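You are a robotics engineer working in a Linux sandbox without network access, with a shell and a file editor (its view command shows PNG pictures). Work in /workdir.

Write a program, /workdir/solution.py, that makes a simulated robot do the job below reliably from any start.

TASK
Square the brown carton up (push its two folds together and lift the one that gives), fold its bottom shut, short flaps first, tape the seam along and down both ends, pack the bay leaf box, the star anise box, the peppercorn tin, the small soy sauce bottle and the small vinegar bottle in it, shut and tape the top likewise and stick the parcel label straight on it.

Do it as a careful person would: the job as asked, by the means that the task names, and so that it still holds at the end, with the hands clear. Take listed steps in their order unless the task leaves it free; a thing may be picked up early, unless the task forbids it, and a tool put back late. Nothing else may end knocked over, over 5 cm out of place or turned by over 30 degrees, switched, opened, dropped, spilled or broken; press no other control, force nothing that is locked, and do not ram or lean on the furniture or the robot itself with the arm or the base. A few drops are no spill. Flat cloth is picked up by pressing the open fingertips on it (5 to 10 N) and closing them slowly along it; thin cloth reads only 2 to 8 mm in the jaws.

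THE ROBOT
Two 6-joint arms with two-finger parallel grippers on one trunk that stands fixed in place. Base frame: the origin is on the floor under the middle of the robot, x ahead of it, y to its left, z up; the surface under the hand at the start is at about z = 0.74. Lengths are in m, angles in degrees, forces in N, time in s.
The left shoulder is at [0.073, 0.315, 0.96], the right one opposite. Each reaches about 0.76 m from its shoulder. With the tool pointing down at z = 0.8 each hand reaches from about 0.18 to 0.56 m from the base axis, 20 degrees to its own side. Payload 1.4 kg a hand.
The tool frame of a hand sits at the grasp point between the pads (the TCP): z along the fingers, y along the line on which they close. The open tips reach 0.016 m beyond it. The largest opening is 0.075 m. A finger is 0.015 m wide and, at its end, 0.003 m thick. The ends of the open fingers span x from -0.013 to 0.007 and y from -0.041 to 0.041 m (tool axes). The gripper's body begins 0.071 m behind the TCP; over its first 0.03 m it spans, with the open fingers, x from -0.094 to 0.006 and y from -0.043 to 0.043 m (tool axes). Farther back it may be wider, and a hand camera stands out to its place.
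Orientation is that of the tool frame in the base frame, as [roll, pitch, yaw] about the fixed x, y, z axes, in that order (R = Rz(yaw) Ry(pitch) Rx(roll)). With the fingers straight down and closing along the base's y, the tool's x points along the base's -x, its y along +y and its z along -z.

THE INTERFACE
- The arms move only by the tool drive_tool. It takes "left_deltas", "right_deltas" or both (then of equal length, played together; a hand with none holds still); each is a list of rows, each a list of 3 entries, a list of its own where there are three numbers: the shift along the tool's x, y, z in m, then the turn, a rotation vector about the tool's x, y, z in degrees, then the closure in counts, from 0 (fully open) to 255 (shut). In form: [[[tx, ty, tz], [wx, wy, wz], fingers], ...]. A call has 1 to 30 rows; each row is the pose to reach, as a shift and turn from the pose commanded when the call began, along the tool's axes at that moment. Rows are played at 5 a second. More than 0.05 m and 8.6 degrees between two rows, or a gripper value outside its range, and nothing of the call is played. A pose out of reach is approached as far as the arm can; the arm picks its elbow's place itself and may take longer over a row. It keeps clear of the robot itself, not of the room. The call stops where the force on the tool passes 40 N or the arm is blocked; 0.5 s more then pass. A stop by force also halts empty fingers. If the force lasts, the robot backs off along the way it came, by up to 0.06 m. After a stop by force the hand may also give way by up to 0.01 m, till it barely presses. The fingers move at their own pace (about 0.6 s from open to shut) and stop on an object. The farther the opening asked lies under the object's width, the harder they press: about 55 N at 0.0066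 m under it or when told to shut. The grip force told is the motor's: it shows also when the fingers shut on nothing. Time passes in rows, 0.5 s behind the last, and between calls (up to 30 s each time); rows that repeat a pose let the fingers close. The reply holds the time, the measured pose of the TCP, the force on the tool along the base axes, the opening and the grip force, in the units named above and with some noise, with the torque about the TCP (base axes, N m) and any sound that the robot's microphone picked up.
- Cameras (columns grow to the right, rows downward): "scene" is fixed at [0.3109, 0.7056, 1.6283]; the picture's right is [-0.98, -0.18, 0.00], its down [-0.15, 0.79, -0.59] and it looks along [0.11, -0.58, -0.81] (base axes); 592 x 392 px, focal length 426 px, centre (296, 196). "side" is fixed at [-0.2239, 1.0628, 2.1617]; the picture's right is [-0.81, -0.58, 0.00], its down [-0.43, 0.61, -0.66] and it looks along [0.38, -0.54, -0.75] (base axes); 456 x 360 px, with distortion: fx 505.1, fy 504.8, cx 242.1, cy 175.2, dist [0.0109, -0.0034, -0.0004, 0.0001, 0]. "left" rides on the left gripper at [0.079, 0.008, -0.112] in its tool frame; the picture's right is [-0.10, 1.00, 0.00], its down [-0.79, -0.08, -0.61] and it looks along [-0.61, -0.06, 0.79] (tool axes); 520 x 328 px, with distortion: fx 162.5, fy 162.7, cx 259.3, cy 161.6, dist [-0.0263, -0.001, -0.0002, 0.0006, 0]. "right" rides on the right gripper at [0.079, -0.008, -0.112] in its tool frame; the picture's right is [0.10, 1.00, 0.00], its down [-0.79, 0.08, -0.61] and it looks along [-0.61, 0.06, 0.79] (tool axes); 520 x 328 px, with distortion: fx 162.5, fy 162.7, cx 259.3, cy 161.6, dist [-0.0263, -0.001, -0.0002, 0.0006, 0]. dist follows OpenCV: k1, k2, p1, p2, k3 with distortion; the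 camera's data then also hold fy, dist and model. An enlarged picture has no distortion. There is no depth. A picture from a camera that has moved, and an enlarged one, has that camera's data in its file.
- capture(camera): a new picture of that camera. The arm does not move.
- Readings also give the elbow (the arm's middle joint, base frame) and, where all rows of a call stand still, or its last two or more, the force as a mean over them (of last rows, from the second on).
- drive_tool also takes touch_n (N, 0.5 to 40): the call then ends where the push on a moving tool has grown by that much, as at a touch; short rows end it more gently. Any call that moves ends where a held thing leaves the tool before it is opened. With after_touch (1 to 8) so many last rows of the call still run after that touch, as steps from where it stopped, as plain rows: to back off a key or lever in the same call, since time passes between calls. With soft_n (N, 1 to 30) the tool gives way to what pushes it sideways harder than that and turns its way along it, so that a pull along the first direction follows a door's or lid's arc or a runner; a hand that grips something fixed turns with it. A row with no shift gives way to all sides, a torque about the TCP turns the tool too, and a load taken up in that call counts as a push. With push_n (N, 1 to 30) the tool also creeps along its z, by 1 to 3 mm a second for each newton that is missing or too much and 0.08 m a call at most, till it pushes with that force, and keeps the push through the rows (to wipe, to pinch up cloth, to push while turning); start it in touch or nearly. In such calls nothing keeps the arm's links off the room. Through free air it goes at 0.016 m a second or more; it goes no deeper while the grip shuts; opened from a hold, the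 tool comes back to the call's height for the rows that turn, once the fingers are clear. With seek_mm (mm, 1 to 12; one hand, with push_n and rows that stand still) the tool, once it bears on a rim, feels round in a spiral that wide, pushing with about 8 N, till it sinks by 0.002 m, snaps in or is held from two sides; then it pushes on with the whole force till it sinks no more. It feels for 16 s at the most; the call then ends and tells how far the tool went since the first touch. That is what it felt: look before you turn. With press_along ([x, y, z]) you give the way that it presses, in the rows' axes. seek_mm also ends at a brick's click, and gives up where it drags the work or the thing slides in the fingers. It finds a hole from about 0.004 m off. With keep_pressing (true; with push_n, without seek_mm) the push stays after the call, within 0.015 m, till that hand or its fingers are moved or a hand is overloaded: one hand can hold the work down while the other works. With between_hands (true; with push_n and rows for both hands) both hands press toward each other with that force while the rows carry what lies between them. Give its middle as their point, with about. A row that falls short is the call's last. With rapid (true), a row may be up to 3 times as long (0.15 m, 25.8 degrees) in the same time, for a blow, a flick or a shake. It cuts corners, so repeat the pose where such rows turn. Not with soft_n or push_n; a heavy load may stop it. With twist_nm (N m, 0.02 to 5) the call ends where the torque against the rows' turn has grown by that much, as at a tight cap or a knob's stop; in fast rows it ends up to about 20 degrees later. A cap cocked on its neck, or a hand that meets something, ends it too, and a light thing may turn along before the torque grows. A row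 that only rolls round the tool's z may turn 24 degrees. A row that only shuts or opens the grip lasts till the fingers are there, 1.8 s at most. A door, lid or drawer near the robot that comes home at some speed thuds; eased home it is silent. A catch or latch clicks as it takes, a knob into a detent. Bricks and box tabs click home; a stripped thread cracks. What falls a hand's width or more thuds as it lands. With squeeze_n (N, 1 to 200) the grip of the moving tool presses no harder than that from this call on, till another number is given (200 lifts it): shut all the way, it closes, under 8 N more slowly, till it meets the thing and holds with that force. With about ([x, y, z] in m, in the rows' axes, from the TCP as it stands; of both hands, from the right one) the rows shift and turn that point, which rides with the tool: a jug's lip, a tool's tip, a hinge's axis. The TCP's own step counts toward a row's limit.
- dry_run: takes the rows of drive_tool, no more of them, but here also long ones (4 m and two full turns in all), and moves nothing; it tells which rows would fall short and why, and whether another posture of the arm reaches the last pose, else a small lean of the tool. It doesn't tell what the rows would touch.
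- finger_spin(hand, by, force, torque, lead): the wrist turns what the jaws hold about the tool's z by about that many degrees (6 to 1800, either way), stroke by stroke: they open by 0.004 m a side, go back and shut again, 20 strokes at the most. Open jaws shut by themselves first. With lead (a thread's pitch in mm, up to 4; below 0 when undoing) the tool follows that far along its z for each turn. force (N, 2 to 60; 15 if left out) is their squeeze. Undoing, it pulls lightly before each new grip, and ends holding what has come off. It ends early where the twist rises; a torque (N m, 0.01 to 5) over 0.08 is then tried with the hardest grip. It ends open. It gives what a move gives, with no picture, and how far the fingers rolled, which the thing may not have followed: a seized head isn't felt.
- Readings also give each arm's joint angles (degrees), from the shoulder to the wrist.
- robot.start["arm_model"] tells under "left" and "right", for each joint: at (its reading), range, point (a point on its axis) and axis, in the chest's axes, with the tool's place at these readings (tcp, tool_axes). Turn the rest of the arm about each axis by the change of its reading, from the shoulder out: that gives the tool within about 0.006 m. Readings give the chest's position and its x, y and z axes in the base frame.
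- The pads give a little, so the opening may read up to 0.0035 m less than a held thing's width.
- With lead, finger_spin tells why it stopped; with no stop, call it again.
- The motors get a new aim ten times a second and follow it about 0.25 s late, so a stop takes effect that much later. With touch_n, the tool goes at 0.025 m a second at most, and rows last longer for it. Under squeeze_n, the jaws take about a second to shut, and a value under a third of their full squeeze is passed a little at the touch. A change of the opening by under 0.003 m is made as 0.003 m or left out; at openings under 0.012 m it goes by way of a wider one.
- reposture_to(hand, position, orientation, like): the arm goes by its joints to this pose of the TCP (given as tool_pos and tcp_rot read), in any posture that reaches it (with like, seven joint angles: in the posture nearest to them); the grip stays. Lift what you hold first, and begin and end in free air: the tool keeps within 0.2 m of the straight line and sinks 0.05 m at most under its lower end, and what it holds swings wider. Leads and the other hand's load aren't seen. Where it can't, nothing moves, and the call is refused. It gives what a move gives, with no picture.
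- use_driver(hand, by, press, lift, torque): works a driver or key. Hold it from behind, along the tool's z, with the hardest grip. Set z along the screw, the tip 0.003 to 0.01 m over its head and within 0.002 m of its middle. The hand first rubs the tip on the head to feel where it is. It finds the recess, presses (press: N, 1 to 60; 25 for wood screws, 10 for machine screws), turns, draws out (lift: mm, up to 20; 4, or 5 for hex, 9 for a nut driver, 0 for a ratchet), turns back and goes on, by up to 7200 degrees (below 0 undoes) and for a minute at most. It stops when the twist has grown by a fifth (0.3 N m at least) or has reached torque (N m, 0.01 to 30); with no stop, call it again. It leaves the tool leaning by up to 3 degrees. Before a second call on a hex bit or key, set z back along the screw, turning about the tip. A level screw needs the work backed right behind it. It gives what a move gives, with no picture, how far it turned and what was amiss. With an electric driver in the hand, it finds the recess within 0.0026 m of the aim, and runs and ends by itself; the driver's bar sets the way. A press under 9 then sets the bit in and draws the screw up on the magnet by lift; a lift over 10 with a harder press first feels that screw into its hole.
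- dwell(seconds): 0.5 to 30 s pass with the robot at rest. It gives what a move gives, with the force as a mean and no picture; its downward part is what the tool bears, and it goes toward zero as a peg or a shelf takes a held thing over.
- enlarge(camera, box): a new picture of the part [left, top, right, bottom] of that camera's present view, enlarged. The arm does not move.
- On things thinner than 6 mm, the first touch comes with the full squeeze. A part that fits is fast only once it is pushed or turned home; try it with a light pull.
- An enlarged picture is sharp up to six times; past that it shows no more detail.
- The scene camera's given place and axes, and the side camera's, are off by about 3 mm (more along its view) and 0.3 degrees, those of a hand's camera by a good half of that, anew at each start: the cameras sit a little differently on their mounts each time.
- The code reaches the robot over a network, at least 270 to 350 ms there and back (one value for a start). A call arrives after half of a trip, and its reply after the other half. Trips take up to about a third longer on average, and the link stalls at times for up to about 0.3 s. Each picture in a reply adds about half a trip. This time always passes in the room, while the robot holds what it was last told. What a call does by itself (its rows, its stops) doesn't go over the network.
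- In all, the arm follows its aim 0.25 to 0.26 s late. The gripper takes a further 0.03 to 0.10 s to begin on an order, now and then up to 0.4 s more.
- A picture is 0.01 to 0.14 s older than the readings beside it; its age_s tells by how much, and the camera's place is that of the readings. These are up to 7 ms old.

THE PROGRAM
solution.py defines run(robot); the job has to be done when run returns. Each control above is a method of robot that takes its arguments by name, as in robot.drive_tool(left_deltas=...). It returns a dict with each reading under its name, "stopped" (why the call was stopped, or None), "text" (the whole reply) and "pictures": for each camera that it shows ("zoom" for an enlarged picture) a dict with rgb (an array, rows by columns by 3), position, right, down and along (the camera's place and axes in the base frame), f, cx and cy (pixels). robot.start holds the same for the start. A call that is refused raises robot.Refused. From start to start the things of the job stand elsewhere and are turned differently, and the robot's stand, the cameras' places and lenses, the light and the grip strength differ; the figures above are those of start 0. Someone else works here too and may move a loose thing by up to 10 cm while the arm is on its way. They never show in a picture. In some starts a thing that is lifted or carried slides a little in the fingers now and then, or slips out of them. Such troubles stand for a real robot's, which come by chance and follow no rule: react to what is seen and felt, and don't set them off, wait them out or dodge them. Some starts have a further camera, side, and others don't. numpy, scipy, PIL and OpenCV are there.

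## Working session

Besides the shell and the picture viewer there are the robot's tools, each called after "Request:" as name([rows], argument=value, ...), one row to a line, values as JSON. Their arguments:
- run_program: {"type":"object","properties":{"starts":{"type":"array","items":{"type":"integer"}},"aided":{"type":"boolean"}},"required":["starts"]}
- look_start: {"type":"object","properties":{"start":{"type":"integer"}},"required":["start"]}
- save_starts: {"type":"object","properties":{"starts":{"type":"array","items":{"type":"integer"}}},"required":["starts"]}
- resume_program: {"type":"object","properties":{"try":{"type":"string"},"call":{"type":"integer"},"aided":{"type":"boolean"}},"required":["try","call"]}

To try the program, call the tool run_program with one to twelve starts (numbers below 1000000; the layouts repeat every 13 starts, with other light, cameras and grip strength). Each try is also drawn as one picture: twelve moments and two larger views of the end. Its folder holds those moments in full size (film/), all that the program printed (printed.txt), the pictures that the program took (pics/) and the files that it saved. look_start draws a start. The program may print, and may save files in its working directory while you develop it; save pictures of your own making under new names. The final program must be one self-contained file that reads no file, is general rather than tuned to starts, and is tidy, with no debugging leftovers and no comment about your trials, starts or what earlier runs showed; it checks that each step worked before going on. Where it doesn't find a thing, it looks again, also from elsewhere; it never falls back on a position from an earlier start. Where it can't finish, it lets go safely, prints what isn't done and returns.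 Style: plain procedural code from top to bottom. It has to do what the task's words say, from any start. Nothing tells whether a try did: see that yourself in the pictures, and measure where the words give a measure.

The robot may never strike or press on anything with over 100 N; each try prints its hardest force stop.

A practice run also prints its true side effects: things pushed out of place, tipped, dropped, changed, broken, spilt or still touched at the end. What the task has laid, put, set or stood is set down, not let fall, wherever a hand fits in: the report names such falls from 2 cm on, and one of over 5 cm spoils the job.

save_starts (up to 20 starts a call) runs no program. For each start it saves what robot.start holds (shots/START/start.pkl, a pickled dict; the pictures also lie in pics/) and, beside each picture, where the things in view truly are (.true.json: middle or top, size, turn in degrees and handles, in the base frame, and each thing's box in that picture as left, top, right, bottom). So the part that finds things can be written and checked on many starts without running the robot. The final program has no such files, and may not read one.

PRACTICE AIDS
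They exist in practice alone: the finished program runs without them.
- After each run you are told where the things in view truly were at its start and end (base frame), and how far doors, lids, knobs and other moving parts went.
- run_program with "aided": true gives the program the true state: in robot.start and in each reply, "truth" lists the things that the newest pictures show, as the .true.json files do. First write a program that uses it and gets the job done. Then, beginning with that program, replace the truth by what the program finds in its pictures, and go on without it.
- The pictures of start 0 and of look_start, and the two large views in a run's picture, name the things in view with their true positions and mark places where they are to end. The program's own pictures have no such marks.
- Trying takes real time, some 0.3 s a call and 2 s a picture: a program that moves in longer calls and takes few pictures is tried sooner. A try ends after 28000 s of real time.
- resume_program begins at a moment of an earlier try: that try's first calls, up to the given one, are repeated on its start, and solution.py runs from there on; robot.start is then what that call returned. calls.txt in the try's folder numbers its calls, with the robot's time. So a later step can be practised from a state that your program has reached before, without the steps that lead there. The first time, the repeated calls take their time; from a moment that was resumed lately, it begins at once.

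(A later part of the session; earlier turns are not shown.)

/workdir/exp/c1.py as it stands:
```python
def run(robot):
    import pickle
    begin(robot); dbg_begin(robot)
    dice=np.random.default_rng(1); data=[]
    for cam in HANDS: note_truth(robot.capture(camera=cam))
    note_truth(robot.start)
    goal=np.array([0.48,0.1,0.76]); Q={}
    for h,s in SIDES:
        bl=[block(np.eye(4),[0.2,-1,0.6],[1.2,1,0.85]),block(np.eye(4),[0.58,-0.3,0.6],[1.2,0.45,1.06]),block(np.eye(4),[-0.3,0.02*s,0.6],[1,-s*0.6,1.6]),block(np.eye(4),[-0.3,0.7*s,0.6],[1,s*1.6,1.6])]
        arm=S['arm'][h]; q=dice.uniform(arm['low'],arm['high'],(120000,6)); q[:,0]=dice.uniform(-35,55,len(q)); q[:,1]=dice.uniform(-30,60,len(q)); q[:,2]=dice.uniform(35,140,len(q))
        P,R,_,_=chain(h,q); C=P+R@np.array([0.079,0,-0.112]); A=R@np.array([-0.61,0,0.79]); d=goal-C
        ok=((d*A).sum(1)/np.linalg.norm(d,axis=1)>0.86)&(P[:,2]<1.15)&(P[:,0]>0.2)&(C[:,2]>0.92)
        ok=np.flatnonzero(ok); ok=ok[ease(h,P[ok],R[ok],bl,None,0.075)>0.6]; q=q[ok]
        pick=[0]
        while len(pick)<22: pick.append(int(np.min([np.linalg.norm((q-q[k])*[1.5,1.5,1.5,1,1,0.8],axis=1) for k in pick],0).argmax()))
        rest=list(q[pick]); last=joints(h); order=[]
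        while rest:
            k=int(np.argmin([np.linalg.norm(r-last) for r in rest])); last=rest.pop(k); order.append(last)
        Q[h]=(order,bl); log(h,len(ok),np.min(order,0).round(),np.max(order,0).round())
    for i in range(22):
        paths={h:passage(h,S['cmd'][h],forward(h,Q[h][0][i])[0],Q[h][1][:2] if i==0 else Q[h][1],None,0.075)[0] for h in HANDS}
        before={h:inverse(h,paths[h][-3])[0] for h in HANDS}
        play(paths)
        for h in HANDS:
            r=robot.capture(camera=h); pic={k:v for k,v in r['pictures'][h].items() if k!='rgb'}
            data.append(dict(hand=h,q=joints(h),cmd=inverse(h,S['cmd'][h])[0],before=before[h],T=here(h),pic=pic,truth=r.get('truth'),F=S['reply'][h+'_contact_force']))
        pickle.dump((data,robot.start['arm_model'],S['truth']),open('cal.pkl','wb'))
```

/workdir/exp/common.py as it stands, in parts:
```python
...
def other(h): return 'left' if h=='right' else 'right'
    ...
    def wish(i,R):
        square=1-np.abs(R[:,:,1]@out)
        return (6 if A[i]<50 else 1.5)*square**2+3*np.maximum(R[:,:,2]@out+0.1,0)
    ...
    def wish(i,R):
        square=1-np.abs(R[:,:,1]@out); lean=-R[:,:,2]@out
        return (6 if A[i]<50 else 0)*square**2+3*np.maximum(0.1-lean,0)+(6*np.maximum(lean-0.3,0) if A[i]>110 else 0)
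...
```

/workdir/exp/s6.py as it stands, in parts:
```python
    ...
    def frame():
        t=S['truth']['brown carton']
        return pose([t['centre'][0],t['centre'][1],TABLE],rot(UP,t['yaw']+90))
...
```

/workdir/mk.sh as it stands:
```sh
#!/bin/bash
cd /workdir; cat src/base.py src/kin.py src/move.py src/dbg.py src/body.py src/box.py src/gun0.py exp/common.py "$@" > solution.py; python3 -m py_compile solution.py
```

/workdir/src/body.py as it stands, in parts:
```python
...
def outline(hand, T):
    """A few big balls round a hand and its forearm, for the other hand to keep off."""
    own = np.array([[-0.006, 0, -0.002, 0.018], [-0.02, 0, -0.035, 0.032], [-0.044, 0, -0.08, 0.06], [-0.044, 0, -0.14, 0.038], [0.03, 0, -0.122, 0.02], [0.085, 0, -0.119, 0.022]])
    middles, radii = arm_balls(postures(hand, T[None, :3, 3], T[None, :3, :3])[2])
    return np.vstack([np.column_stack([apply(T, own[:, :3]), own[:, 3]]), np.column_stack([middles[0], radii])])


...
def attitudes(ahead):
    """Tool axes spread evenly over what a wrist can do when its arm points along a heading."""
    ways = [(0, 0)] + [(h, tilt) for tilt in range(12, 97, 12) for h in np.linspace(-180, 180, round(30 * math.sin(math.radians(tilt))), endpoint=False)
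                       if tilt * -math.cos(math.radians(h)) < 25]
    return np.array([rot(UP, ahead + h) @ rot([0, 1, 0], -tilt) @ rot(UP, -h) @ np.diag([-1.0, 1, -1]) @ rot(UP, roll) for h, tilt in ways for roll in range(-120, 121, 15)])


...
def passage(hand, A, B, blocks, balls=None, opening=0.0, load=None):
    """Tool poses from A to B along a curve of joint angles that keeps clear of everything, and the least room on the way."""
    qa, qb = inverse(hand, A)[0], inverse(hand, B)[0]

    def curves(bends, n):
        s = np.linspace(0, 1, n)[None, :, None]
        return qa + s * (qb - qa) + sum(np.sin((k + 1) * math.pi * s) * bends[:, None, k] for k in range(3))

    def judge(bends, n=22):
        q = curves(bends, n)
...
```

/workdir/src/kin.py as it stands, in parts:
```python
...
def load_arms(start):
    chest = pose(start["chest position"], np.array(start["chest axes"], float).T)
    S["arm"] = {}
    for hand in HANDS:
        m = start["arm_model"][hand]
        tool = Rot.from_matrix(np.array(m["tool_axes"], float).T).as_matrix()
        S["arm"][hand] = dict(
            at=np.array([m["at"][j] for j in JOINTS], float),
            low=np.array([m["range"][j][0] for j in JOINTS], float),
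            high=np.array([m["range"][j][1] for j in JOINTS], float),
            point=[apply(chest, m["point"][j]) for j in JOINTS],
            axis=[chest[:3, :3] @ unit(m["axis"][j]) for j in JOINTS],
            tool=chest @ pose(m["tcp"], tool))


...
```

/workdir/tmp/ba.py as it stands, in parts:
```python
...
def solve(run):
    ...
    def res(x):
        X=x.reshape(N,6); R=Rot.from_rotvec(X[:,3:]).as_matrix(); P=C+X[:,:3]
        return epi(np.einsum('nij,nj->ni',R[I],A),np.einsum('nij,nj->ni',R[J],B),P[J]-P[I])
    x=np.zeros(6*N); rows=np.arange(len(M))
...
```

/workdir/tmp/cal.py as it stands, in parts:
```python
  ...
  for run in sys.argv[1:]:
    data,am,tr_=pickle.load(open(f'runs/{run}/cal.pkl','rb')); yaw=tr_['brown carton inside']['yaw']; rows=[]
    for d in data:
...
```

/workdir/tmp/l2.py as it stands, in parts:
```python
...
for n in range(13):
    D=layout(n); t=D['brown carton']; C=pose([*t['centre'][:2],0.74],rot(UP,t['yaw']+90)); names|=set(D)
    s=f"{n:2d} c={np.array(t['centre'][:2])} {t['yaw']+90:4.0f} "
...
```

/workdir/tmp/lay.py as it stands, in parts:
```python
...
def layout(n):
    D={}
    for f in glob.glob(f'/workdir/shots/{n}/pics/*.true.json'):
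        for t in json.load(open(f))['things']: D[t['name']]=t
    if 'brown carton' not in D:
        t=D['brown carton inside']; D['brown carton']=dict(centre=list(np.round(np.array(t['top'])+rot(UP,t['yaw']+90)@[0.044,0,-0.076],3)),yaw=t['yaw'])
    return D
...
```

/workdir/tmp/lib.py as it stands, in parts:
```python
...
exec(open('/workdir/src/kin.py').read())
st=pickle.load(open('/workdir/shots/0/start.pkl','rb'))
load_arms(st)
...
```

```bash
cd /workdir && mkdir -p old && cp -r src exp mk.sh old/ && mkdir -p new && cat > new/a_base.py <<'E'
"""Squares up a carton, tapes its bottom, packs five goods in it, tapes its top and labels it."""
import itertools
import math

import cv2
import numpy as np
from scipy.spatial.transform import Rotation as Rot

HANDS = ("left", "right")
SIDE = {"left": 1, "right": -1}
OTHER = {"left": "right", "right": "left"}
X, Y, UP = np.eye(3)
NONE = np.zeros(3)
TABLE = 0.74
S = {}


class Trouble(Exception):
    """A step that did not work."""


# ---------------------------------------------------------------- poses

def unit(v):
    v = np.asarray(v, float)
    return v / np.linalg.norm(v, axis=-1, keepdims=True)


def sin(degrees):
    return np.sin(np.radians(degrees))


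def cos(degrees):
    return np.cos(np.radians(degrees))


def wrap(degrees, period=360):
    return (degrees + period / 2) % period - period / 2


def rot(axis, degrees):
    """The turn about a unit axis, for one angle or for many."""
    K = np.array([[0, -axis[2], axis[1]], [axis[2], 0, -axis[0]], [-axis[1], axis[0], 0]])
    a = np.radians(degrees)[..., None, None]
    return np.eye(3) + np.sin(a) * K + (1 - np.cos(a)) * (K @ K)


def pose(p=NONE, R=np.eye(3)):
    p = np.asarray(p, float)
    T = np.zeros(np.broadcast_shapes(p.shape[:-1], R.shape[:-2]) + (4, 4))
    T[..., :3, :3], T[..., :3, 3], T[..., 3, 3] = R, p, 1
    return T


def inv(T):
    return pose(-T[:3, :3].T @ T[:3, 3], T[:3, :3].T)


def apply(T, p):
    return np.asarray(p, float) @ T[:3, :3].T + T[:3, 3]


def moved(T, shift):
    return pose(T[..., :3, 3] + shift, T[..., :3, :3])


def backed(T, distance):
    return T @ pose([0, 0, -distance])


def rotvec(R):
    return np.degrees(Rot.from_matrix(R).as_rotvec())


def nudge(six):
    """The pose of a small shift (m) and turn (radians)."""
    return pose(six[:3], Rot.from_rotvec(six[3:]).as_matrix())


def aim(along, closing):
    """Tool axes for fingers that point along one direction and close along another."""
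    z = unit(along)
    y = unit(np.asarray(closing, float) - z * np.dot(closing, z))
    return np.column_stack([np.cross(y, z), y, z])


def leaning(heading, tilt, roll=0.0):
    """Tool axes for fingers that lean from straight down toward a heading; with no roll they close across it."""
    return rot(UP, heading) @ rot(Y, -tilt) @ np.diag([-1.0, 1, -1]) @ rot(UP, roll)


def placed(x, y, z, yaw):
    return pose([x, y, z], rot(UP, yaw))


def yaw_of(T):
    return math.degrees(math.atan2(T[1, 0], T[0, 0]))


def blend(A, B, s):
    w = Rot.from_matrix(A[:3, :3].T @ B[:3, :3]).as_rotvec()
    return pose(A[:3, 3] + s * (B[:3, 3] - A[:3, 3]), A[:3, :3] @ Rot.from_rotvec(w * s).as_matrix())


def apart(A, B):
    """The distance and the angle between two poses."""
    return np.linalg.norm(B[:3, 3] - A[:3, 3]), np.linalg.norm(rotvec(A[:3, :3].T @ B[:3, :3]))


def line(A, B, step=0.03, turn=7.0):
    distance, angle = apart(A, B)
    n = max(1, math.ceil(distance / step), math.ceil(angle / turn))
    return [blend(A, B, (i + 1) / n) for i in range(n)]


E
cat > new/b_arm.py <<'E'
# ---------------------------------------------------------------- the arms and the room they need

JOINTS = [0, 1, 3, 4, 5, 6]
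STIFFNESS = np.array([80.0, 80, 80, 10, 10, 10])
TIP = np.array([-0.003, 0.0, 0.016])
WRIST = np.array([-0.044, 0.0, -0.1663])
UPPER, FORE, KNEE, NECK = 0.264, 0.245, 0.06, 0.0741
READ, ARM = {}, {}


def load_arms(start):
    """READ holds the arms as their motors tell them, ARM as they truly are once they have been measured."""
    chest = pose(start["chest position"], np.array(start["chest axes"], float).T)
    for hand in HANDS:
        model = start["arm_model"][hand]
        low, high = np.array(model["range"], float)[JOINTS].T
        READ[hand] = dict(
            side=SIDE[hand], at=np.array(model["at"], float)[JOINTS], low=low, high=high, off=np.zeros(6), seat=pose(),
            point=apply(chest, np.array(model["point"])[JOINTS]), axis=unit(np.array(model["axis"])[JOINTS]) @ chest[:3, :3].T,
            tool=chest @ pose(model["tcp"], Rot.from_matrix(np.array(model["tool_axes"], float).T).as_matrix()))
        ARM[hand] = dict(READ[hand], mount=pose())


def forward(arm, q):
    """Tool poses, joint points and joint axes for one set of joint angles or for many."""
    turns = np.asarray(q, float) + arm["off"] - arm["at"]
    T, points, axes = arm["seat"] + np.zeros(turns.shape[:-1] + (4, 4)), [], []
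    for j, (point, axis) in enumerate(zip(arm["point"], arm["axis"])):
        points.append(T[..., :3, :3] @ point + T[..., :3, 3])
        axes.append(T[..., :3, :3] @ axis)
        R = rot(axis, turns[..., j])
        T = T @ pose(point - R @ point, R)
    return T @ arm["tool"], np.stack(points, -2), np.stack(axes, -2)


def postures(arm, T):
    """Joint angles, their distance from the joints' ends and balls that fill the links, for many tool poses."""
    T = inv(arm["seat"]) @ T
    R, foot = T[:, :3, :3], np.r_[arm["point"][0, :2], arm["point"][1, 2]]
    wrist = T[:, :3, 3] + R @ WRIST
    h = np.arctan2(wrist[:, 1] - foot[1], wrist[:, 0] - foot[0])
    out, across = np.column_stack([np.cos(h), np.sin(h), 0 * h]), np.column_stack([-np.sin(h), np.cos(h), 0 * h])
    yaw = np.arcsin(np.clip((R[:, :, 2] * across).sum(1), -1, 1))
    pitch = np.arctan2(-R[:, 2, 2], (R[:, :, 2] * out).sum(1))

    def slope(angle):
        return out * np.sin(angle)[:, None] + UP * np.cos(angle)[:, None]

    top, shoulder = slope(pitch), foot + 0.02 * out
    roll = np.arctan2((R[:, :, 1] * top).sum(1), -(R[:, :, 0] * top).sum(1))
    joint4 = wrist - NECK * slope(pitch + math.pi / 2)
    r, z, fore = ((joint4 - shoulder) * out).sum(1), joint4[:, 2] - foot[2], math.hypot(FORE, KNEE)
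    bend = np.arccos(np.clip((r ** 2 + z ** 2 - UPPER ** 2 - fore ** 2) / (2 * UPPER * fore), -1, 1))
    lean = np.arctan2(r, z) - np.arctan2(fore * np.sin(bend), UPPER + fore * np.cos(bend))
    third, side = bend + math.atan2(KNEE, FORE), arm["side"]
    q = np.degrees(np.column_stack([-side * h, lean, third, pitch - lean - third + math.pi / 2, math.pi / 2 + side * yaw, -side * roll])) - arm["off"]
    room = np.minimum(np.minimum(q - arm["low"], arm["high"] - q).min(1), q[:, 2] - 30)
    elbow = shoulder + UPPER * slope(lean)
    knee = elbow + KNEE * slope(lean + third - math.pi / 2)
    links = [wrist + 0.045 * top, wrist + 0.065 * top, joint4 + 0.012 * across, joint4 - 0.012 * across, (joint4 + wrist) / 2 + 0.02 * top, elbow]
    links += [joint4 + s * (knee - joint4) for s in np.linspace(0.15, 1, 6)]
    return q, room, apply(arm["seat"], np.stack(links, 1))


LINK_RADII = np.array([0.036, 0.036, 0.04, 0.04, 0.033, 0.055] + [0.037] * 6)


def inverse(arm, T):
    return postures(arm, T[None])[0][0]


def heading(hand, p):
    d = np.asarray(p, float) - ARM[hand]["point"][0]
    return math.degrees(math.atan2(d[1], d[0]))


def beads(a, b, radius, end_radius=None, n=None):
    """A row of balls (x, y, z, radius) from one point to another."""
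    n = n or max(2, math.ceil(np.linalg.norm(np.subtract(b, a)) / max(radius, 0.012)) + 1)
    return np.column_stack([np.linspace(a, b, n), np.linspace(radius, end_radius or radius, n)])


def hand_balls(opening):
    """Balls that fill the gripper and its camera, in the tool frame."""
    parts = []
    for side in (-1, 1):
        y = side * opening / 2
        parts.append(beads([0.003, y + side * 0.002, 0.014], [-0.005, y + side * 0.013, -0.062], 0.002, 0.012, 7))
        parts.append(beads([-0.009, y + side * 0.002, 0.014], [-0.076, y + side * 0.013, -0.062], 0.002, 0.012, 8))
        parts.append(beads([-0.016, y + side * 0.007, -0.02], [-0.04, y + side * 0.013, -0.062], 0.007, 0.012, 3))
    parts += [beads([x, -0.031, -0.086], [x, 0.031, -0.086], 0.016, n=4) for x in (-0.008, -0.044, -0.080)]
    parts += [beads([-0.044, 0, -0.115], [-0.044, 0, -0.17], 0.033), beads([0.0, 0, -0.125], [0.06, 0, -0.12], 0.008, n=5), [[0.085, 0, -0.119, 0.021]]]
    return np.vstack(parts)


def carried(T, balls):
    return np.column_stack([apply(T, balls[:, :3]), balls[:, 3:]])


def outline(hand, T):
    """A few big balls round a hand and its forearm, for the other hand to keep off."""
    own = np.array([[-0.006, 0, -0.002, 0.018], [-0.02, 0, -0.035, 0.032], [-0.044, 0, -0.08, 0.06], [-0.044, 0, -0.14, 0.038],
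                    [0.03, 0, -0.122, 0.02], [0.085, 0, -0.119, 0.022]])
    return np.vstack([carried(T, own), np.column_stack([postures(ARM[hand], T[None])[2][0], LINK_RADII])])


def block(T, low, high):
    """A box between two corners in frame T, as the inverse of its middle's pose and its half sizes."""
    low, high = np.asarray(low, float), np.asarray(high, float)
    return inv(T @ pose((low + high) / 2)).astype(np.float32), (np.abs(high - low) / 2).astype(np.float32)


TRUNK = [block(pose(), [-0.15, -0.45, 0.86], [0.15, 0.45, 0.9]), block(pose(), [-0.06, -0.05, 0.9], [0.06, 0.05, 1.8])]


def gaps(points, blocks):
    """Distances from points to the nearest block, below zero inside it."""
    flat = points.reshape(-1, 3).T.astype(np.float32)
    least = np.ones(flat.shape[1], np.float32)
    for back, half in blocks:
        d = np.abs(back[:3, :3] @ flat + back[:3, 3:]) - half[:, None]
        least = np.minimum(least, np.sqrt((np.maximum(d, 0) ** 2).sum(0)) + np.minimum(d.max(0), 0))
    return least.reshape(points.shape[:-1])


def ease(hand, T, blocks, balls=(), opening=0.0, load=None, spare=0.02, touch=0.022):
    """How freely an arm takes each of many tool poses: 1 with room to spare, 0 at a joint's end or a touch.

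    The fingertips may come as near as they like, by the measure of touch; load holds balls for what is in the hand."""
    q, room, links = postures(ARM[hand], T)
    score = np.minimum(np.minimum(room / 14, 0.55 + room / 90), 1)
    fit = np.flatnonzero(score > -0.5)
    own = hand_balls(opening)
    radii = own[:, 3] - np.clip(touch - 0.25 * np.hypot(own[:, 0] - TIP[0], own[:, 2] - TIP[2]), 0, 1)
    if load is not None:
        own, radii = np.vstack([own, load]), np.r_[radii, load[:, 3]]
    middles = np.concatenate([T[fit, None, :3, 3] + own[:, :3] @ T[fit, :3, :3].transpose(0, 2, 1), links[fit]], 1)
    clear = (gaps(middles, list(blocks) + TRUNK) - np.r_[radii, LINK_RADII]).min(1)
    for ball in balls:
        clear = np.minimum(clear, (np.linalg.norm(middles - ball[:3], axis=2) - np.r_[own[:, 3], LINK_RADII]).min(1) - ball[3] - 0.005)
    score[fit] = np.minimum(score[fit], clear / spare)
    return score


def attitudes(ahead):
    """Tool axes spread evenly over what a wrist can do when its arm points along a heading."""
    ways = [(0, 0)] + [(h, tilt) for tilt in range(12, 97, 12) for h in np.linspace(-180, 180, round(30 * sin(tilt)), endpoint=False) if -tilt * cos(h) < 25]
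    return np.concatenate([leaning(ahead + h, tilt, h + np.arange(-120.0, 121, 15)) for h, tilt in ways])


def sweep(hand, stops, R, point, wish, opening):
    """Tool poses, with axes out of R, that take a point of the hand through stops (place, blocks, balls) with much room and little turning."""
    offsets = np.einsum("nij,nj->ni", R, point)
    flat = R.reshape(len(R), 9).astype(np.float32)
    turn = np.degrees(np.arccos(np.clip((flat @ flat.T - 1) / 2, -1, 1)))
    step = (turn / 60) ** 2 + turn / 150 + 50 * (turn > 32)
    total, came, scores = 0, [], []
    for i, (place, blocks, balls) in enumerate(stops):
        scores.append(ease(hand, pose(place - offsets, R), blocks, balls, opening, spare=0.035))
        if i:
            came.append((total[:, None] + step).argmin(0))
            total = (total[:, None] + step).min(0)
        total = total + 4 * (1 - scores[-1]) ** 2 + 20 * (scores[-1] < 0) + wish(i)
    picks = [total.argmin()]
    for back in came[::-1]:
        picks.insert(0, back[picks[0]])
    return [pose(stop[0] - offsets[k], R[k]) for stop, k in zip(stops, picks)], min(score[k] for score, k in zip(scores, picks))


def passage(hand, A, B, blocks, balls, opening, load):
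    """Tool poses from A to B along a curve of joint angles that keeps clear of everything, and the least room on the way."""
    arm = ARM[hand]
    qa, qb = inverse(arm, A), inverse(arm, B)

    def curves(bends, n):
        s = np.linspace(0, 1, n)[None, :, None]
        return qa + s * (qb - qa) + sum(np.sin((k + 1) * math.pi * s) * bends[:, None, k] for k in range(3))

    def judge(bends, n=24):
        q = curves(bends, n)
        T = forward(arm, q)[0]
        score = ease(hand, T.reshape(-1, 4, 4), blocks, balls, opening, load, 0.04, 0.0).reshape(len(bends), n)
        P = T[..., :3, 3]
        want = np.minimum(1, np.minimum(*[np.maximum(score[:, [i]], 0) + np.linalg.norm(P - P[:, [i]], axis=2) / 0.07 for i in (0, -1)]))
        lack = np.maximum(want - score, 0)
        steps = np.linalg.norm(np.diff(P, axis=1), axis=2) + np.linalg.norm(np.diff(q, axis=1), axis=2) / 500
        return 3 * (lack ** 2).sum(1) + 3 * lack.max(1) + n * (steps ** 2).sum(1), lack.max(1), score[:, 1:-1].min(1)

    dice, best = np.random.default_rng(0), np.zeros((3, 6))
    cost, lack, room = (v[0] for v in judge(best[None]))
    for turn in range(24):
        if lack < min(0.05 * (turn + 1), 0.45):
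            break
        spread = np.outer([1, 0.4, 0.15], [14, 18, 22, 25, 20, 20]) * 0.75 ** (turn % 8)
        bends = best + spread * dice.normal(size=(48, 3, 6)) * dice.uniform(0.2, 1.3, (48, 1, 1))
        costs, lacks, rooms = judge(bends)
        k = costs.argmin()
        if costs[k] < cost:
            best, cost, lack, room = bends[k], costs[k], lacks[k], rooms[k]
    T = forward(arm, curves(best[None], 200)[0])[0]
    turns = Rot.from_matrix(T[1:, :3, :3] @ T[:-1, :3, :3].transpose(0, 2, 1)).magnitude()
    way = np.r_[0, np.cumsum(np.maximum(np.linalg.norm(np.diff(T[:, :3, 3], axis=0), axis=1) / 0.035, turns / 0.125))]
    s = np.linspace(0, 1, math.ceil(way[-1]) + 3)[1:-1]
    return list(T[np.searchsorted(way, way[-1] * (s - 0.06 * np.sin(2 * math.pi * s)))]) + [B], room


E
cat > new/c_move.py <<'E'
# ---------------------------------------------------------------- moving

WIDE = 0.075


def begin(robot):
    load_arms(robot.start)
    S.update(robot=robot, reply=robot.start, opening={hand: WIDE for hand in HANDS}, trim={hand: NONE for hand in HANDS}, load={hand: None for hand in HANDS})
    S["sent"] = {hand: read_pose(hand) for hand in HANDS}


def read_pose(hand):
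    reply = S["reply"]
    return pose(reply[hand + "_tool_pos"], Rot.from_euler("xyz", reply[hand + "_tcp_rot"], degrees=True).as_matrix())


def truly(hand, T):
    return forward(ARM[hand], inverse(READ[hand], T))[0]


def as_read(hand, T):
    """The pose to ask for so that the tool truly comes to T, kept within the joints' ends."""
    arm = READ[hand]
    return forward(arm, np.clip(inverse(ARM[hand], T), np.maximum(arm["low"] + 1.5, [-999, -999, 19, -999, -999, -999]), arm["high"] - 1.5))[0]


def here(hand):
    return truly(hand, read_pose(hand))


def told(hand):
    return truly(hand, S["sent"][hand])


def tip_of(hand):
    return apply(here(hand), TIP)


def width(hand):
    return S["reply"][hand + "_grip_width"]


def tip_at(place, R, point=TIP):
    return pose(place - R @ point, R)


def play(paths, **options):
    """Plays lists of tool poses, one list for each hand that moves; a stop on the way is trouble."""
    fine = {hand: [S["sent"][hand]] for hand in paths}
    for i in range(max(len(path) for path in paths.values())):
        legs = {hand: (fine[hand][-1], as_read(hand, path[min(i, len(path) - 1)])) for hand, path in paths.items()}
        n = max(len(line(A, B, 0.045, 8.0)) for A, B in legs.values())
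        for hand, (A, B) in legs.items():
            fine[hand] += [blend(A, B, (k + 1) / n) for k in range(n)]
    for first in range(1, len(fine[hand]), 30):
        rows = {}
        for hand, path in fine.items():
            closure = round(255 * (1 - S["opening"][hand] / WIDE))
            deltas = [inv(path[first - 1]) @ T for T in path[first:first + 30]]
            rows[hand + "_deltas"] = [[D[:3, 3].tolist(), rotvec(D[:3, :3]).tolist(), closure] for D in deltas]
            S["sent"][hand] = path[first:first + 30][-1]
        S["reply"] = S["robot"].drive_tool(**rows, **options)
        after_call(paths)  #dbg
        why = S["reply"]["stopped"] or ("out of reach" if "out of reach" in S["reply"]["text"] else None)
        if why:
            for hand in HANDS if S["reply"]["stopped"] else paths:
                S["sent"][hand] = read_pose(hand)
            raise Trouble(f"the arm stopped ({why})")


def route(hand, goals, step=0.03, turn=7.0):
    return [T for A, B in zip([told(hand)] + list(goals), goals) for T in line(A, B, step, turn)]


def go(hand, *goals, step=0.03, turn=7.0):
    play({hand: route(hand, goals, step, turn)})


def together(goals, step=0.025, turn=7.0):
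    play({hand: route(hand, way, step, turn) for hand, way in goals.items()})


def settle(hand, T, tries=2):
    """Makes up for the joints' friction until the tool rests at T."""
    for _ in range(tries):
        now, C = here(hand), told(hand)
        if np.linalg.norm(apply(T, TIP) - apply(now, TIP)) < 0.002:
            break
        go(hand, moved(C, apply(T, TIP) - apply(now, TIP)))


def jaws(hand, opening, **options):
    S["opening"][hand] = opening
    play({hand: [told(hand)] * 2}, **options)


def wait(seconds):
    S["reply"] = S["robot"].dwell(seconds=seconds)


def way_to(hand, T, blocks, opening=None, other=None):
    """A clear path for a hand, past the other hand where it is or where it is said to be."""
    opening = S["opening"][hand] if opening is None else opening
    balls = outline(OTHER[hand], here(OTHER[hand]) if other is None else other)
    if S["load"][OTHER[hand]] is not None:
        balls = np.vstack([balls, carried(here(OTHER[hand]), S["load"][OTHER[hand]])])
    path, room = passage(hand, told(hand), T, blocks, balls, max(opening, width(hand)), S["load"][hand])
    if room < 0.2: log("  travel", hand, "room", round(room, 2))  #dbg
    S["opening"][hand], S["trim"][hand] = opening, NONE
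    return path


def travel(hand, T, blocks, opening=None):
    play({hand: way_to(hand, T, blocks, opening)})


def pushing(hand, T, force=NONE, moment=NONE):
    """The pose to ask for so that the soft joints hold the tool at T while it gives this force and moment."""
    q = inverse(ARM[hand], T)
    _, points, axes = forward(ARM[hand], q)
    torque = np.cross(axes, T[:3, 3] - points) @ force + axes @ moment
    return forward(ARM[hand], q + np.degrees(torque / STIFFNESS))[0]


def effort(T, force=NONE, moment=NONE, free=NONE, point=TIP):
    """What a hand is to do: be at T and push; along free, the work decides where its point comes to rest."""
    return T, force, moment, free, point


def servo(efforts, step=0.008):
    """One step of pushing, for one hand or both; learns from where they come to rest and returns by how much they miss."""
    together({hand: [moved(pushing(hand, T, force, moment), S["trim"][hand])] for hand, (T, force, moment, _, _) in efforts.items()}, step, 5.0)
    misses = {}
    for hand, (T, _, _, free, point) in efforts.items():
        misses[hand] = miss = apply(here(hand), point) - apply(T, point)
        S["trim"][hand] = np.clip(S["trim"][hand] - 0.7 * (miss - free * (miss @ free)), -0.035, 0.035)
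    return misses


def rest_pose(hand):
    return pose([0.27, SIDE[hand] * 0.33, 1.0], leaning(0, 22))


E
cat > tmp/nl.py <<'E'
import glob,pickle,json,sys,time,os
for f in sorted(glob.glob('/workdir/new/[a-y]_*.py')): exec(compile(open(f).read(),f,'exec'))
np.set_printoptions(precision=3,suppress=True,linewidth=220)
log=print
st=pickle.load(open('/workdir/shots/0/start.pkl','rb')); load_arms(st)
def layout(n):
    D={}
    for f in glob.glob(f'/workdir/shots/{n}/pics/*.true.json'):
        for t in json.load(open(f))['things']: D[t['name']]=t
    if 'brown carton' not in D:
        t=D['brown carton inside']; D['brown carton']=dict(centre=list(np.round(np.array(t['top'])+rot(UP,t['yaw']+90)@[0.044,0,-0.076],3)),yaw=t['yaw'])
    return D
def rawpic(path):
    c=json.load(open(path.replace('.png','.json'))); c={k:(np.array(v) if isinstance(v,list) else v) for k,v in c.items()}
    c['rgb']=cv2.imread(path)[...,::-1].copy(); return c
E
cat > tmp/des.py <<'E'
exec(open('/workdir/tmp/nl.py').read())
arm=READ['left']; dice=np.random.default_rng(0)
q=dice.uniform([-30,-30,40,-70,20,-110],[50,60,135,80,160,110],(200000,6)); T=forward(arm,q)[0]
print('roundtrip',np.abs(postures(arm,T[:2000])[0]-q[:2000]).mean(0), np.percentile(np.linalg.norm(forward(arm,postures(arm,T[:2000])[0])[0][:,:3,3]-T[:2000,:3,3],axis=1),[50,90]))
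print(arm['low'],arm['high'])
def sk(v): return np.array([[0,-v[2],v[1]],[v[2],0,-v[0]],[-v[1],v[0],0]])
def D(q,at,cam):
    F,p,a=forward(arm,q); c=apply(F,at); R=F[:3,:3]; Z=np.zeros((3,3))
    return np.hstack([np.vstack([np.cross(a,c-p).T,a.T]),np.block([[np.eye(3),-sk(c-p[0])],[Z,np.eye(3)]]),cam*np.block([[R,Z],[Z,R]])])
prior=np.r_[[0.008]*3,[0.05]*3,[0.006]*3,0.008,0.02,0.008,[0.003]*3,[0.004]*3]
bl=[block(pose(),[0.2,-1,0.6],[1.2,1,0.86]),block(pose(),[0.57,-0.3,0.6],[1.2,0.45,1.07]),block(pose(),[-0.3,0.04,0.6],[1,-0.6,1.6]),block(pose(),[-0.3,0.66,0.6],[1,1.6,1.6])]
C=T[:,:3,3]+T[:,:3,:3]@[0.079,0,-0.112]; A=T[:,:3,:3]@unit([-0.3,0,0.95]); d=unit(np.array([0.52,0.2,0.76])-C)
ok=np.flatnonzero(((d*A).sum(1)>0.85)&(C[:,2]>0.97)&(C[:,2]<1.22)); ok=ok[ease('left',T[ok],bl,(),0.075)>0.62]; print(len(ok))
work=np.flatnonzero((T[:,2,3]>0.76)&(T[:,2,3]<0.98)&(np.abs(T[:,0,3]-0.43)<0.12)&(np.abs(T[:,1,3]-0.15)<0.25)&(T[:,2,2]<0))[:200]
Wk=sum(D(q[k],TIP,0)[:3].T@D(q[k],TIP,0)[:3] for k in work)/len(work)
ok=ok[:1200]; Hs=np.array([(lambda d:d.T@d)(D(q[k],[0.079,0,-0.112],1)/np.array([0.0025]*3+[0.004]*3)[:,None]) for k in ok])
for n in (6,8,10):
    pick=list(range(n))
    for it in range(4):
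        for i in range(n):
            H=np.diag(1/prior**2)+Hs[[k for j,k in enumerate(pick) if j!=i]].sum(0)
            v=np.einsum('nij,ji->n',np.linalg.inv(H+Hs),Wk)+1e-7*np.array([(np.linalg.norm(q[ok]-q[ok[k]],axis=1)<45) for j,k in enumerate(pick) if j!=i]).sum(0); pick[i]=v.argmin()
    print(n,np.sqrt(v.min())*1000)
    if n==8:
        Q=q[ok[pick]]; o=min(itertools.permutations(range(n)),key=lambda o:np.abs(np.diff(Q[list(o)],axis=0)).max(1).sum())
        for k in o: print(Q[k].round(),T[ok[pick[k]],:3,3],T[ok[pick[k]],:3,2])
E
python3 tmp/des.py
```

```text
roundtrip [2.344 0.164 0.072 0.748 0.92  2.356] [0. 0.]
[-148.  -88.    2.  -88.    2. -118.] [173. 118. 175.  88. 178. 118.]
5126
6 2.4419481342230474
8 2.145414020019984
[ 14.  20.  89.  62. 118. 101.] [0.464 0.238 0.945] [ 0.24   0.417 -0.877]
[-23.  34.  94.  73.  54.  70.] [0.406 0.305 0.912] [-0.025 -0.653 -0.757]
[-21.  22. 112.  14.  24.  41.] [0.464 0.283 0.961] [ 0.532 -0.774 -0.344]
[-23.  49.  73.  75.  22.   6.] [0.47  0.304 0.943] [ 0.261 -0.896 -0.36 ]
[ 42. -28.  91.  67. 107. -12.] [0.275 0.182 1.174] [ 0.735 -0.273 -0.62 ]
[ 33.   5. 131.  11. 145. -26.] [0.397 0.254 0.939] [ 0.714  0.513 -0.476]
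[ 38.   8. 135.  15. 153. -77.] [0.388 0.256 0.953] [ 0.683  0.595 -0.423]
[ 28.  17. 103.  54.  86. -89.] [0.397 0.158 0.9  ] [ 0.057 -0.118 -0.991]
10 1.948407557045233
```

```bash
cd /workdir && cat > new/d_see.py <<'E'
# ---------------------------------------------------------------- pictures

LENS = np.array([0.079, 0.0, -0.112])


def about(point, six):
    return pose(point) @ nudge(six) @ pose(-point)


def camera_pose(picture):
    """Where the camera truly was: its given pose, put right by what is known of the arm or the stand."""
    camera, given = picture["camera"], picture["given"]
    if camera not in HANDS:
        return S["stands"][camera] @ given
    return truly(camera, picture["read"]) @ ARM[camera]["mount"] @ inv(picture["read"]) @ given


def robot_balls():
    balls = []
    for hand in HANDS:
        T = here(hand)
        q, _, links = postures(ARM[hand], T[None])
        points = forward(ARM[hand], q[0])[1]
        balls += [carried(T, hand_balls(width(hand))), np.column_stack([links[0], LINK_RADII]), beads(points[0], points[1], 0.06), beads(points[1], points[2], 0.045)]
    return np.vstack(balls)


def develop(camera, given, read, balls):
    """A picture without distortion, with its camera's true pose and, for each pixel, how far one sees before the robot is in the way."""
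    rgb, f, cx, cy = np.ascontiguousarray(given["rgb"]), given["f"], given["cx"], given["cy"]
    valid = np.ones(rgb.shape[:2], np.uint8)
    if given.get("dist") is not None:
        lens = np.array([[f, 0, cx], [0, given["fy"], cy], [0, 0, 1]])
        cx, cy, size = cx + 20, cy + 10, (rgb.shape[1] + 40, rgb.shape[0] + 20)
        maps = cv2.initUndistortRectifyMap(lens, np.array(given["dist"], float), None, np.array([[f, 0, cx], [0, f, cy], [0, 0, 1]]), size, cv2.CV_32FC1)
        rgb, valid = cv2.remap(rgb, *maps, cv2.INTER_CUBIC, borderMode=cv2.BORDER_REPLICATE), cv2.remap(valid, *maps, cv2.INTER_NEAREST)
    axes = Rot.from_matrix(np.column_stack([given["right"], given["down"], given["along"]])).as_matrix()
    picture = dict(camera=camera, rgb=rgb, f=f, centre=np.array([cx, cy]), given=pose(given["position"], axes), read=read)
    picture["T"] = camera_pose(picture)
    h, w = valid.shape
    ways = rays(picture, np.stack(np.meshgrid(np.arange(0, w, 3) + 1, np.arange(0, h, 3) + 1), -1)).astype(np.float32)
    sight = np.full(ways.shape[:2], 9.0, np.float32)
    for ball in balls:
        to = (ball[:3] - picture["T"][:3, 3]).astype(np.float32)
        if to @ to > (ball[3] + 0.03) ** 2:
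            along = ways @ to
            hit = (along > 0) & (to @ to - along ** 2 < (ball[3] + 0.004) ** 2)
            sight[hit] = np.minimum(sight[hit], along[hit])
    sight = cv2.erode(sight, np.ones((3, 3), np.uint8)).repeat(3, 0).repeat(3, 1)[:h, :w]
    picture["sight"] = sight * cv2.erode(valid, np.ones((5, 5), np.uint8), borderValue=0)
    return picture


def look(camera, middle=None, radius=0.2):
    """A new picture; a fixed camera is enlarged on a place if one is given."""
    if middle is None or camera in HANDS:
        reply = S["robot"].capture(camera=camera)
        given = reply["pictures"][camera]
    else:
        whole = S["whole"][camera]
        uv, distance = project(whole, middle)
        size = np.array(whole["size"], float)
        half = size / 2 * min(2 * whole["f"] * radius / distance / size[1], 0.99)
        uv = np.clip(uv - whole["shift"], half, size - half)
        reply = S["robot"].enlarge(camera=camera, box=[round(v) for v in np.r_[uv - half, uv + half]])
        given = reply["pictures"]["zoom"]
    picture = develop(camera, given, read_pose(camera) if camera in HANDS else None, robot_balls())
    after_look(reply, picture)  #dbg
    return picture


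def project(picture, points):
    """Pixels and distances of points."""
    d = (np.asarray(points) - picture["T"][:3, 3]) @ picture["T"][:3, :3]
    return picture["centre"] + picture["f"] * d[..., :2] / np.maximum(d[..., 2:], 1e-3), np.linalg.norm(d, axis=-1)


def rays(picture, uv):
    xy = (np.asarray(uv) - picture["centre"]) / picture["f"]
    return unit(np.concatenate([xy, np.ones_like(xy[..., :1])], -1)) @ picture["T"][:3, :3].T


def on_level(picture, uv, z):
    way, eye = rays(picture, uv), picture["T"][:3, 3]
    return eye + way * (z - eye[2]) / np.minimum(way[..., 2:], -1e-3)


def sample(image, uv, how=cv2.INTER_LINEAR):
    """An image's values at pixels; zero outside it."""
    flat = np.clip(uv.reshape(-1, 2), -9, 9999).astype(np.float32)
    padded = np.concatenate([flat, np.zeros((-len(flat) % 256 or 256, 2), np.float32)]).reshape(-1, 256, 2)
    return cv2.remap(image, padded, None, how).reshape((-1,) + image.shape[2:])[:len(flat)].reshape(uv.shape[:-1] + image.shape[2:])


def in_sight(picture, points):
    uv, distance = project(picture, points)
    return sample(picture["sight"], uv, cv2.INTER_NEAREST) > distance + 0.01


# ---------------------------------------------------------------- measuring the arms

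SURVEY = [(14, 20, 89, 62, 118, 101), (-23, 34, 94, 73, 54, 70), (-21, 22, 112, 14, 24, 41), (-23, 49, 73, 75, 22, 6),
          (42, -28, 91, 67, 107, -12), (33, 5, 131, 11, 145, -26), (38, 8, 135, 15, 153, -77), (28, 13, 101, 56, 86, -89)]
VIEWS = [aim([0, 0, -1], X)] + [aim([a, b, -0.3], -UP) for a, b in ((1, 0), (0, 1), (0, -1), (-1, 0))]
ARM_DOUBT = [0.008] * 3 + [0.05] * 3 + [0.005] * 3 + [0.007, 0.02, 0.007] + [0.0025] * 3 + [0.004] * 3
STAND_DOUBT = [0.0035] * 3 + [0.005] * 3


def landmarks(picture):
    """Directions (in the camera's axes) and descriptions of the marks in a picture, found in views that are square to the room."""
    sift = cv2.SIFT_create(contrastThreshold=0.012, edgeThreshold=12)
    grey, free = cv2.cvtColor(picture["rgb"], cv2.COLOR_RGB2GRAY), (picture["sight"] > 5).astype(np.uint8)
    f = 260 if picture["camera"] in HANDS else 330
    n = int(1.1 * f)
    grid = np.stack([*np.meshgrid(np.arange(-n, n) / f, np.arange(-n, n) / f), np.ones((2 * n, 2 * n))], -1)
    ways, looks = [], []
    for view in VIEWS:
        uv = project(picture, picture["T"][:3, 3] + grid @ view.T)[0]
        mask = cv2.erode(sample(free, uv, cv2.INTER_NEAREST), np.ones((9, 9), np.uint8))
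        if mask.mean() < 0.03:
            continue
        image = sample(grey, uv, cv2.INTER_CUBIC)
        found = sorted(sift.detect(image, mask), key=lambda mark: -mark.response)[:500]
        marks = [cv2.KeyPoint(*at, size, 0, 0, octave) for at, size, octave in {(m.pt, m.size, m.octave) for m in found if m.size > 2.2}]
        if marks:
            marks, described = sift.compute(image, marks)
            at = (np.array([mark.pt for mark in marks]) - n) / f
            ways.append(unit(np.column_stack([at, np.ones(len(at))])) @ view.T @ picture["T"][:3, :3])
            looks.append(np.sqrt(described / described.sum(1, keepdims=True)))
    return np.vstack(ways), np.vstack(looks)


def skew(a, b, base):
    """By what angle two lines of sight, from the two ends of a base, miss each other."""
    na, nb = np.cross(base, a), np.cross(base, b)
    return (na * b).sum(-1) / np.sqrt((na ** 2).sum(-1) + (nb ** 2).sum(-1) + 1e-12)


def same_marks(pictures):
    """Rows of (one picture, another, the direction of a mark in the one, its direction in the other)."""
    marks, rows = [landmarks(picture) for picture in pictures], []
    for i, j in itertools.combinations(range(len(pictures)), 2):
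        (a, looks_a), (b, looks_b), A, B = marks[i], marks[j], pictures[i]["T"], pictures[j]["T"]
        base = B[:3, 3] - A[:3, 3]
        if np.linalg.norm(base) > 0.04:
            alike = looks_a @ looks_b.T
            k = alike.argmax(1)
            second = np.where(b[k] @ b.T > 0.9997, 0, alike).max(1)
            good = (alike.argmax(0)[k] == np.arange(len(a))) & (1 - alike.max(1) < 0.56 * (1 - second))
            good &= np.abs(skew(a @ A[:3, :3].T, b[k] @ B[:3, :3].T, base)) < 0.11
            if good.sum() >= 5:
                rows += [(i, j, *a[n], *b[k[n]]) for n in np.flatnonzero(good)]
    return np.array(rows).reshape(-1, 8)


def set_flaws(flaws):
    for hand, own in zip(HANDS, flaws[:36].reshape(2, 3, 6)):
        ARM[hand].update(off=np.degrees(own[0]), seat=about(READ[hand]["point"][0], own[1]), mount=about(LENS, own[2]))
    for (camera, whole), own in zip(S["whole"].items(), flaws[36:].reshape(-1, 6)):
        S["stands"][camera] = about(whole["given"][:3, 3], own)


def solve_flaws(pictures):
    """Finds the joints' offsets and the seats of arms and cameras under which all the pictures agree; returns how many marks bear them out."""
    rows = same_marks(pictures)
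    first, second = rows[:, :2].astype(int).T
    doubt = np.array(ARM_DOUBT * 2 + STAND_DOUBT * len(S["whole"]))

    def misses(flaws):
        set_flaws(flaws)
        T = np.array([camera_pose(picture) for picture in pictures])
        A, B = T[first], T[second]
        return skew(np.einsum("nij,nj->ni", A[:, :3, :3], rows[:, 2:5]), np.einsum("nij,nj->ni", B[:, :3, :3], rows[:, 5:]), B[:, :3, 3] - A[:, :3, 3])

    flaws, pair = np.zeros(len(doubt)), first * len(pictures) + second
    for scale in (0.06, 0.04, 0.02, 0.012, 0.008, 0.005, 0.004, 0.004, 0.004):
        miss = misses(flaws)
        slopes = np.column_stack([(misses(flaws + step) - miss) / 1e-5 for step in 1e-5 * np.eye(len(flaws))])
        weight = 1 / (1 + (miss / scale) ** 2) ** 2
        weight /= scale ** 2 * (1 + np.bincount(pair, weight)[pair] / 15)
        flaws = flaws - np.linalg.solve(slopes.T @ (slopes * weight[:, None]) + np.diag(doubt ** -2), slopes.T @ (weight * miss) + flaws / doubt ** 2)
    good = np.abs(misses(flaws)) < 0.006
    for picture in pictures + list(S["whole"].values()):
        picture["T"] = camera_pose(picture)
    log("flaws", len(rows), good.sum(), np.degrees(flaws[:6]).round(1), np.degrees(flaws[18:24]).round(1))  #dbg
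    return good.sum()


def open_cameras():
    S.update(stands={}, whole={})
    for camera, given in S["robot"].start["pictures"].items():
        if camera not in HANDS:
            S["stands"][camera] = pose()
            whole = develop(camera, given, None, robot_balls())
            S["whole"][camera] = dict(whole, size=given["rgb"].shape[1::-1], shift=whole["centre"] - [given["cx"], given["cy"]])


def measure_arms():
    """Looks round with both hands, high over the table, and learns from the pictures where the arms truly are; returns the pictures."""
    high = [block(pose(), [0.2, -1, 0.6], [1.2, 1, 0.85]), block(pose(), [0.58, -0.35, 0.6], [1.2, 0.45, 1.06])]
    for hand in ("right", "left"):
        travel(hand, rest_pose(hand), high)
    pictures = list(S["whole"].values())
    for shift in (0, 7):
        for q in SURVEY:
            ends = {hand: forward(ARM[hand], np.add(q, [shift, -shift, 0, 0, 0, shift]))[0] for hand in HANDS}
            play({hand: way_to(hand, ends[hand], high + [block(pose(), [-0.3, 0, 0.6], [1, -SIDE[hand], 1.6])]) for hand in HANDS})
            pictures += [look(hand) for hand in HANDS]
        if solve_flaws(pictures) > 500:
            return pictures
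    raise Trouble("the pictures do not show where the arms are")


E
cat > tmp/tcal.py <<'E'
exec(open('/workdir/tmp/nl.py').read())
S['stands']={}
for run in sys.argv[1:]:
    data,am,tr_=pickle.load(open(f'runs/{run}/cal.pkl','rb')); ba=pickle.load(open(f'tmp/ba_{run}.pkl','rb'))[0]
    fs=sorted(glob.glob(f'runs/{run}/pics/*.png')); hands=[f for f in fs if 'left' in f or 'right' in f][-44:]; fixed=[f for f in fs if 'scene' in f or 'side' in f]
    for sub,nf in ((range(0,22,3),1),(range(1,22,3),2),(range(22),2)):
        load_arms(st); S['whole']={}; t0=time.time()
        for f in fixed[:nf]:
            n=f.split('_')[-1][:-4]; S['stands'][n]=pose(); S['whole'][n]=develop(n,rawpic(f),None,[])
        P=list(S['whole'].values())
        for i in sub:
            for k in (2*i,2*i+1): d=data[k]; P.append(develop(d['hand'],rawpic(hands[k]),d['T'],carried(d['T'],hand_balls(0.075))))
        solve_flaws(P); s=''
        for h in HANDS:
            E=np.array([(truly(h,d['T'])@ARM[h]['mount']@[*TIP,1]-d['Ttrue']@[*TIP,1])[:3] for d in ba if d['hand']==h and d['n']>100])*1000
            s+=f" {h} mean {E.mean(0).round(1)} sd {E.std(0).round(1)} mount {(ARM[h]['mount']@[*LENS,1]-[*LENS,1])[:3]*1000}"
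        print('  ',run,len(P),f'{time.time()-t0:.0f}s',s)
cv2.imwrite('tmp/a.png',np.hstack([p['rgb'][...,::-1]*np.where(p['sight']>5,1,0.5)[...,None]+np.where(p['sight']>5,0,60)[...,None]*[1,0,0] for p in P[2:5]]))
E
python3 tmp/tcal.py 064_start13 064_start3
```

```text
flaws 3088 2347 [ 0.3  0.4  0.4  3.1  2.3 -0.8] [-0.   0.7  0.3  2.5 -1.3 -2.2]
   064_start13 17 13s  left mean [-3.5  1.  -2. ] sd [3.  2.4 3.3] mount [-0.82  -2.002 -1.203] right mean [-3.6 -4.5 -2.8] sd [2.3 1.4 2.7] mount [ 1.109  2.296 -2.068]
flaws 3611 2940 [ 0.3  0.1  0.1  3.4  2.3 -0.7] [-0.1  0.4  0.   2.6 -1.4 -2.3]
   064_start13 16 13s  left mean [-0.  -0.7 -2.6] sd [2.5 1.7 2.3] mount [-2.498  0.939  3.311] right mean [-1.1 -6.2 -2.7] sd [1.8 1.3 2.3] mount [ 1.109  1.32  -2.294]
flaws 30165 23606 [ 0.4  0.5  0.3  3.2  2.3 -0.6] [-0.2  0.7  0.5  2.1 -1.4 -2.4]
   064_start13 46 42s  left mean [-0.8 -1.5 -6.2] sd [3.1 2.4 3.1] mount [ 0.506 -1.473 -0.244] right mean [ -1.4 -10.5  -7. ] sd [3.1 1.5 3. ] mount [ 3.188  1.666 -2.422]
flaws 2896 2112 [-0.2  0.5 -1.   1.6  0.1 -1.9] [ 0.1  0.6  0.3 -3.  -0.4  3. ]
   064_start3 17 12s  left mean [ 3.7  4.3 -2.1] sd [1.3 2.  1.9] mount [ 0.097  0.49  -3.171] right mean [ 0.2  2.8 -2.7] sd [2.3 2.  1.7] mount [-1.249  0.963  1.244]
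flaws 3007 2360 [-0.1 -0.   0.2  1.4  0.2 -1.7] [ 0.1  0.3  0.1 -2.8 -0.8  3.1]
   064_start3 16 12s  left mean [-0.2 -0.3  0.9] sd [1.1 2.1 1.9] mount [-1.791  0.559 -4.014] right mean [-1.7  1.  -1.3] sd [1.7 2.3 1.6] mount [-0.529  0.179 -3.069]
flaws 31916 24725 [ 0.   0.4 -0.2  1.1  0.3 -1.9] [ 0.   1.3  0.6 -3.6 -0.5  3. ]
   064_start3 46 44s  left mean [ 1.7  5.6 -2.4] sd [2.3 2.3 1.1] mount [ 2.119  1.09  -3.922] right mean [-3.9 -1.  -1.5] sd [2.6 2.1 1.2] mount [ 2.158 -0.273 -1.5  ][ WARN:0@136.908] global loadsave.cpp:1063 imwrite_ Unsupported depth image for selected encoder is fallbacked to CV_8U.
```

```bash
cd /workdir && cat > tmp/v1.py <<'E'
exec(open('/workdir/tmp/nl.py').read())
S['stands']={'scene':pose(),'side':pose()}
def ortho(p,T,xr,yr,res):
    u,v=np.meshgrid(np.arange(*yr,-res),np.arange(*xr,-res)); return sample(p['rgb'],project(p,apply(T,np.stack([v,u,0*u],-1)))[0],cv2.INTER_CUBIC)
ims=[]
for n in (0,2,5,7,8,11):
    D=layout(n); p=develop('scene',rawpic(f'shots/{n}/pics/000_scene.png'),None,[]); t=D['small vinegar bottle']; uv=project(p,t['centre'])[0].astype(int)
    a=cv2.getRectSubPix(p['rgb'],(180,150),tuple(map(float,uv+[5,-8]))); ims.append(cv2.resize(a,None,fx=3,fy=3,interpolation=cv2.INTER_CUBIC))
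cv2.imwrite('tmp/a.jpg',np.vstack([np.hstack(ims[:3]),np.hstack(ims[3:])])[...,::-1],[1,92])
E
python3 tmp/v1.py
```

```text
(no output)
```

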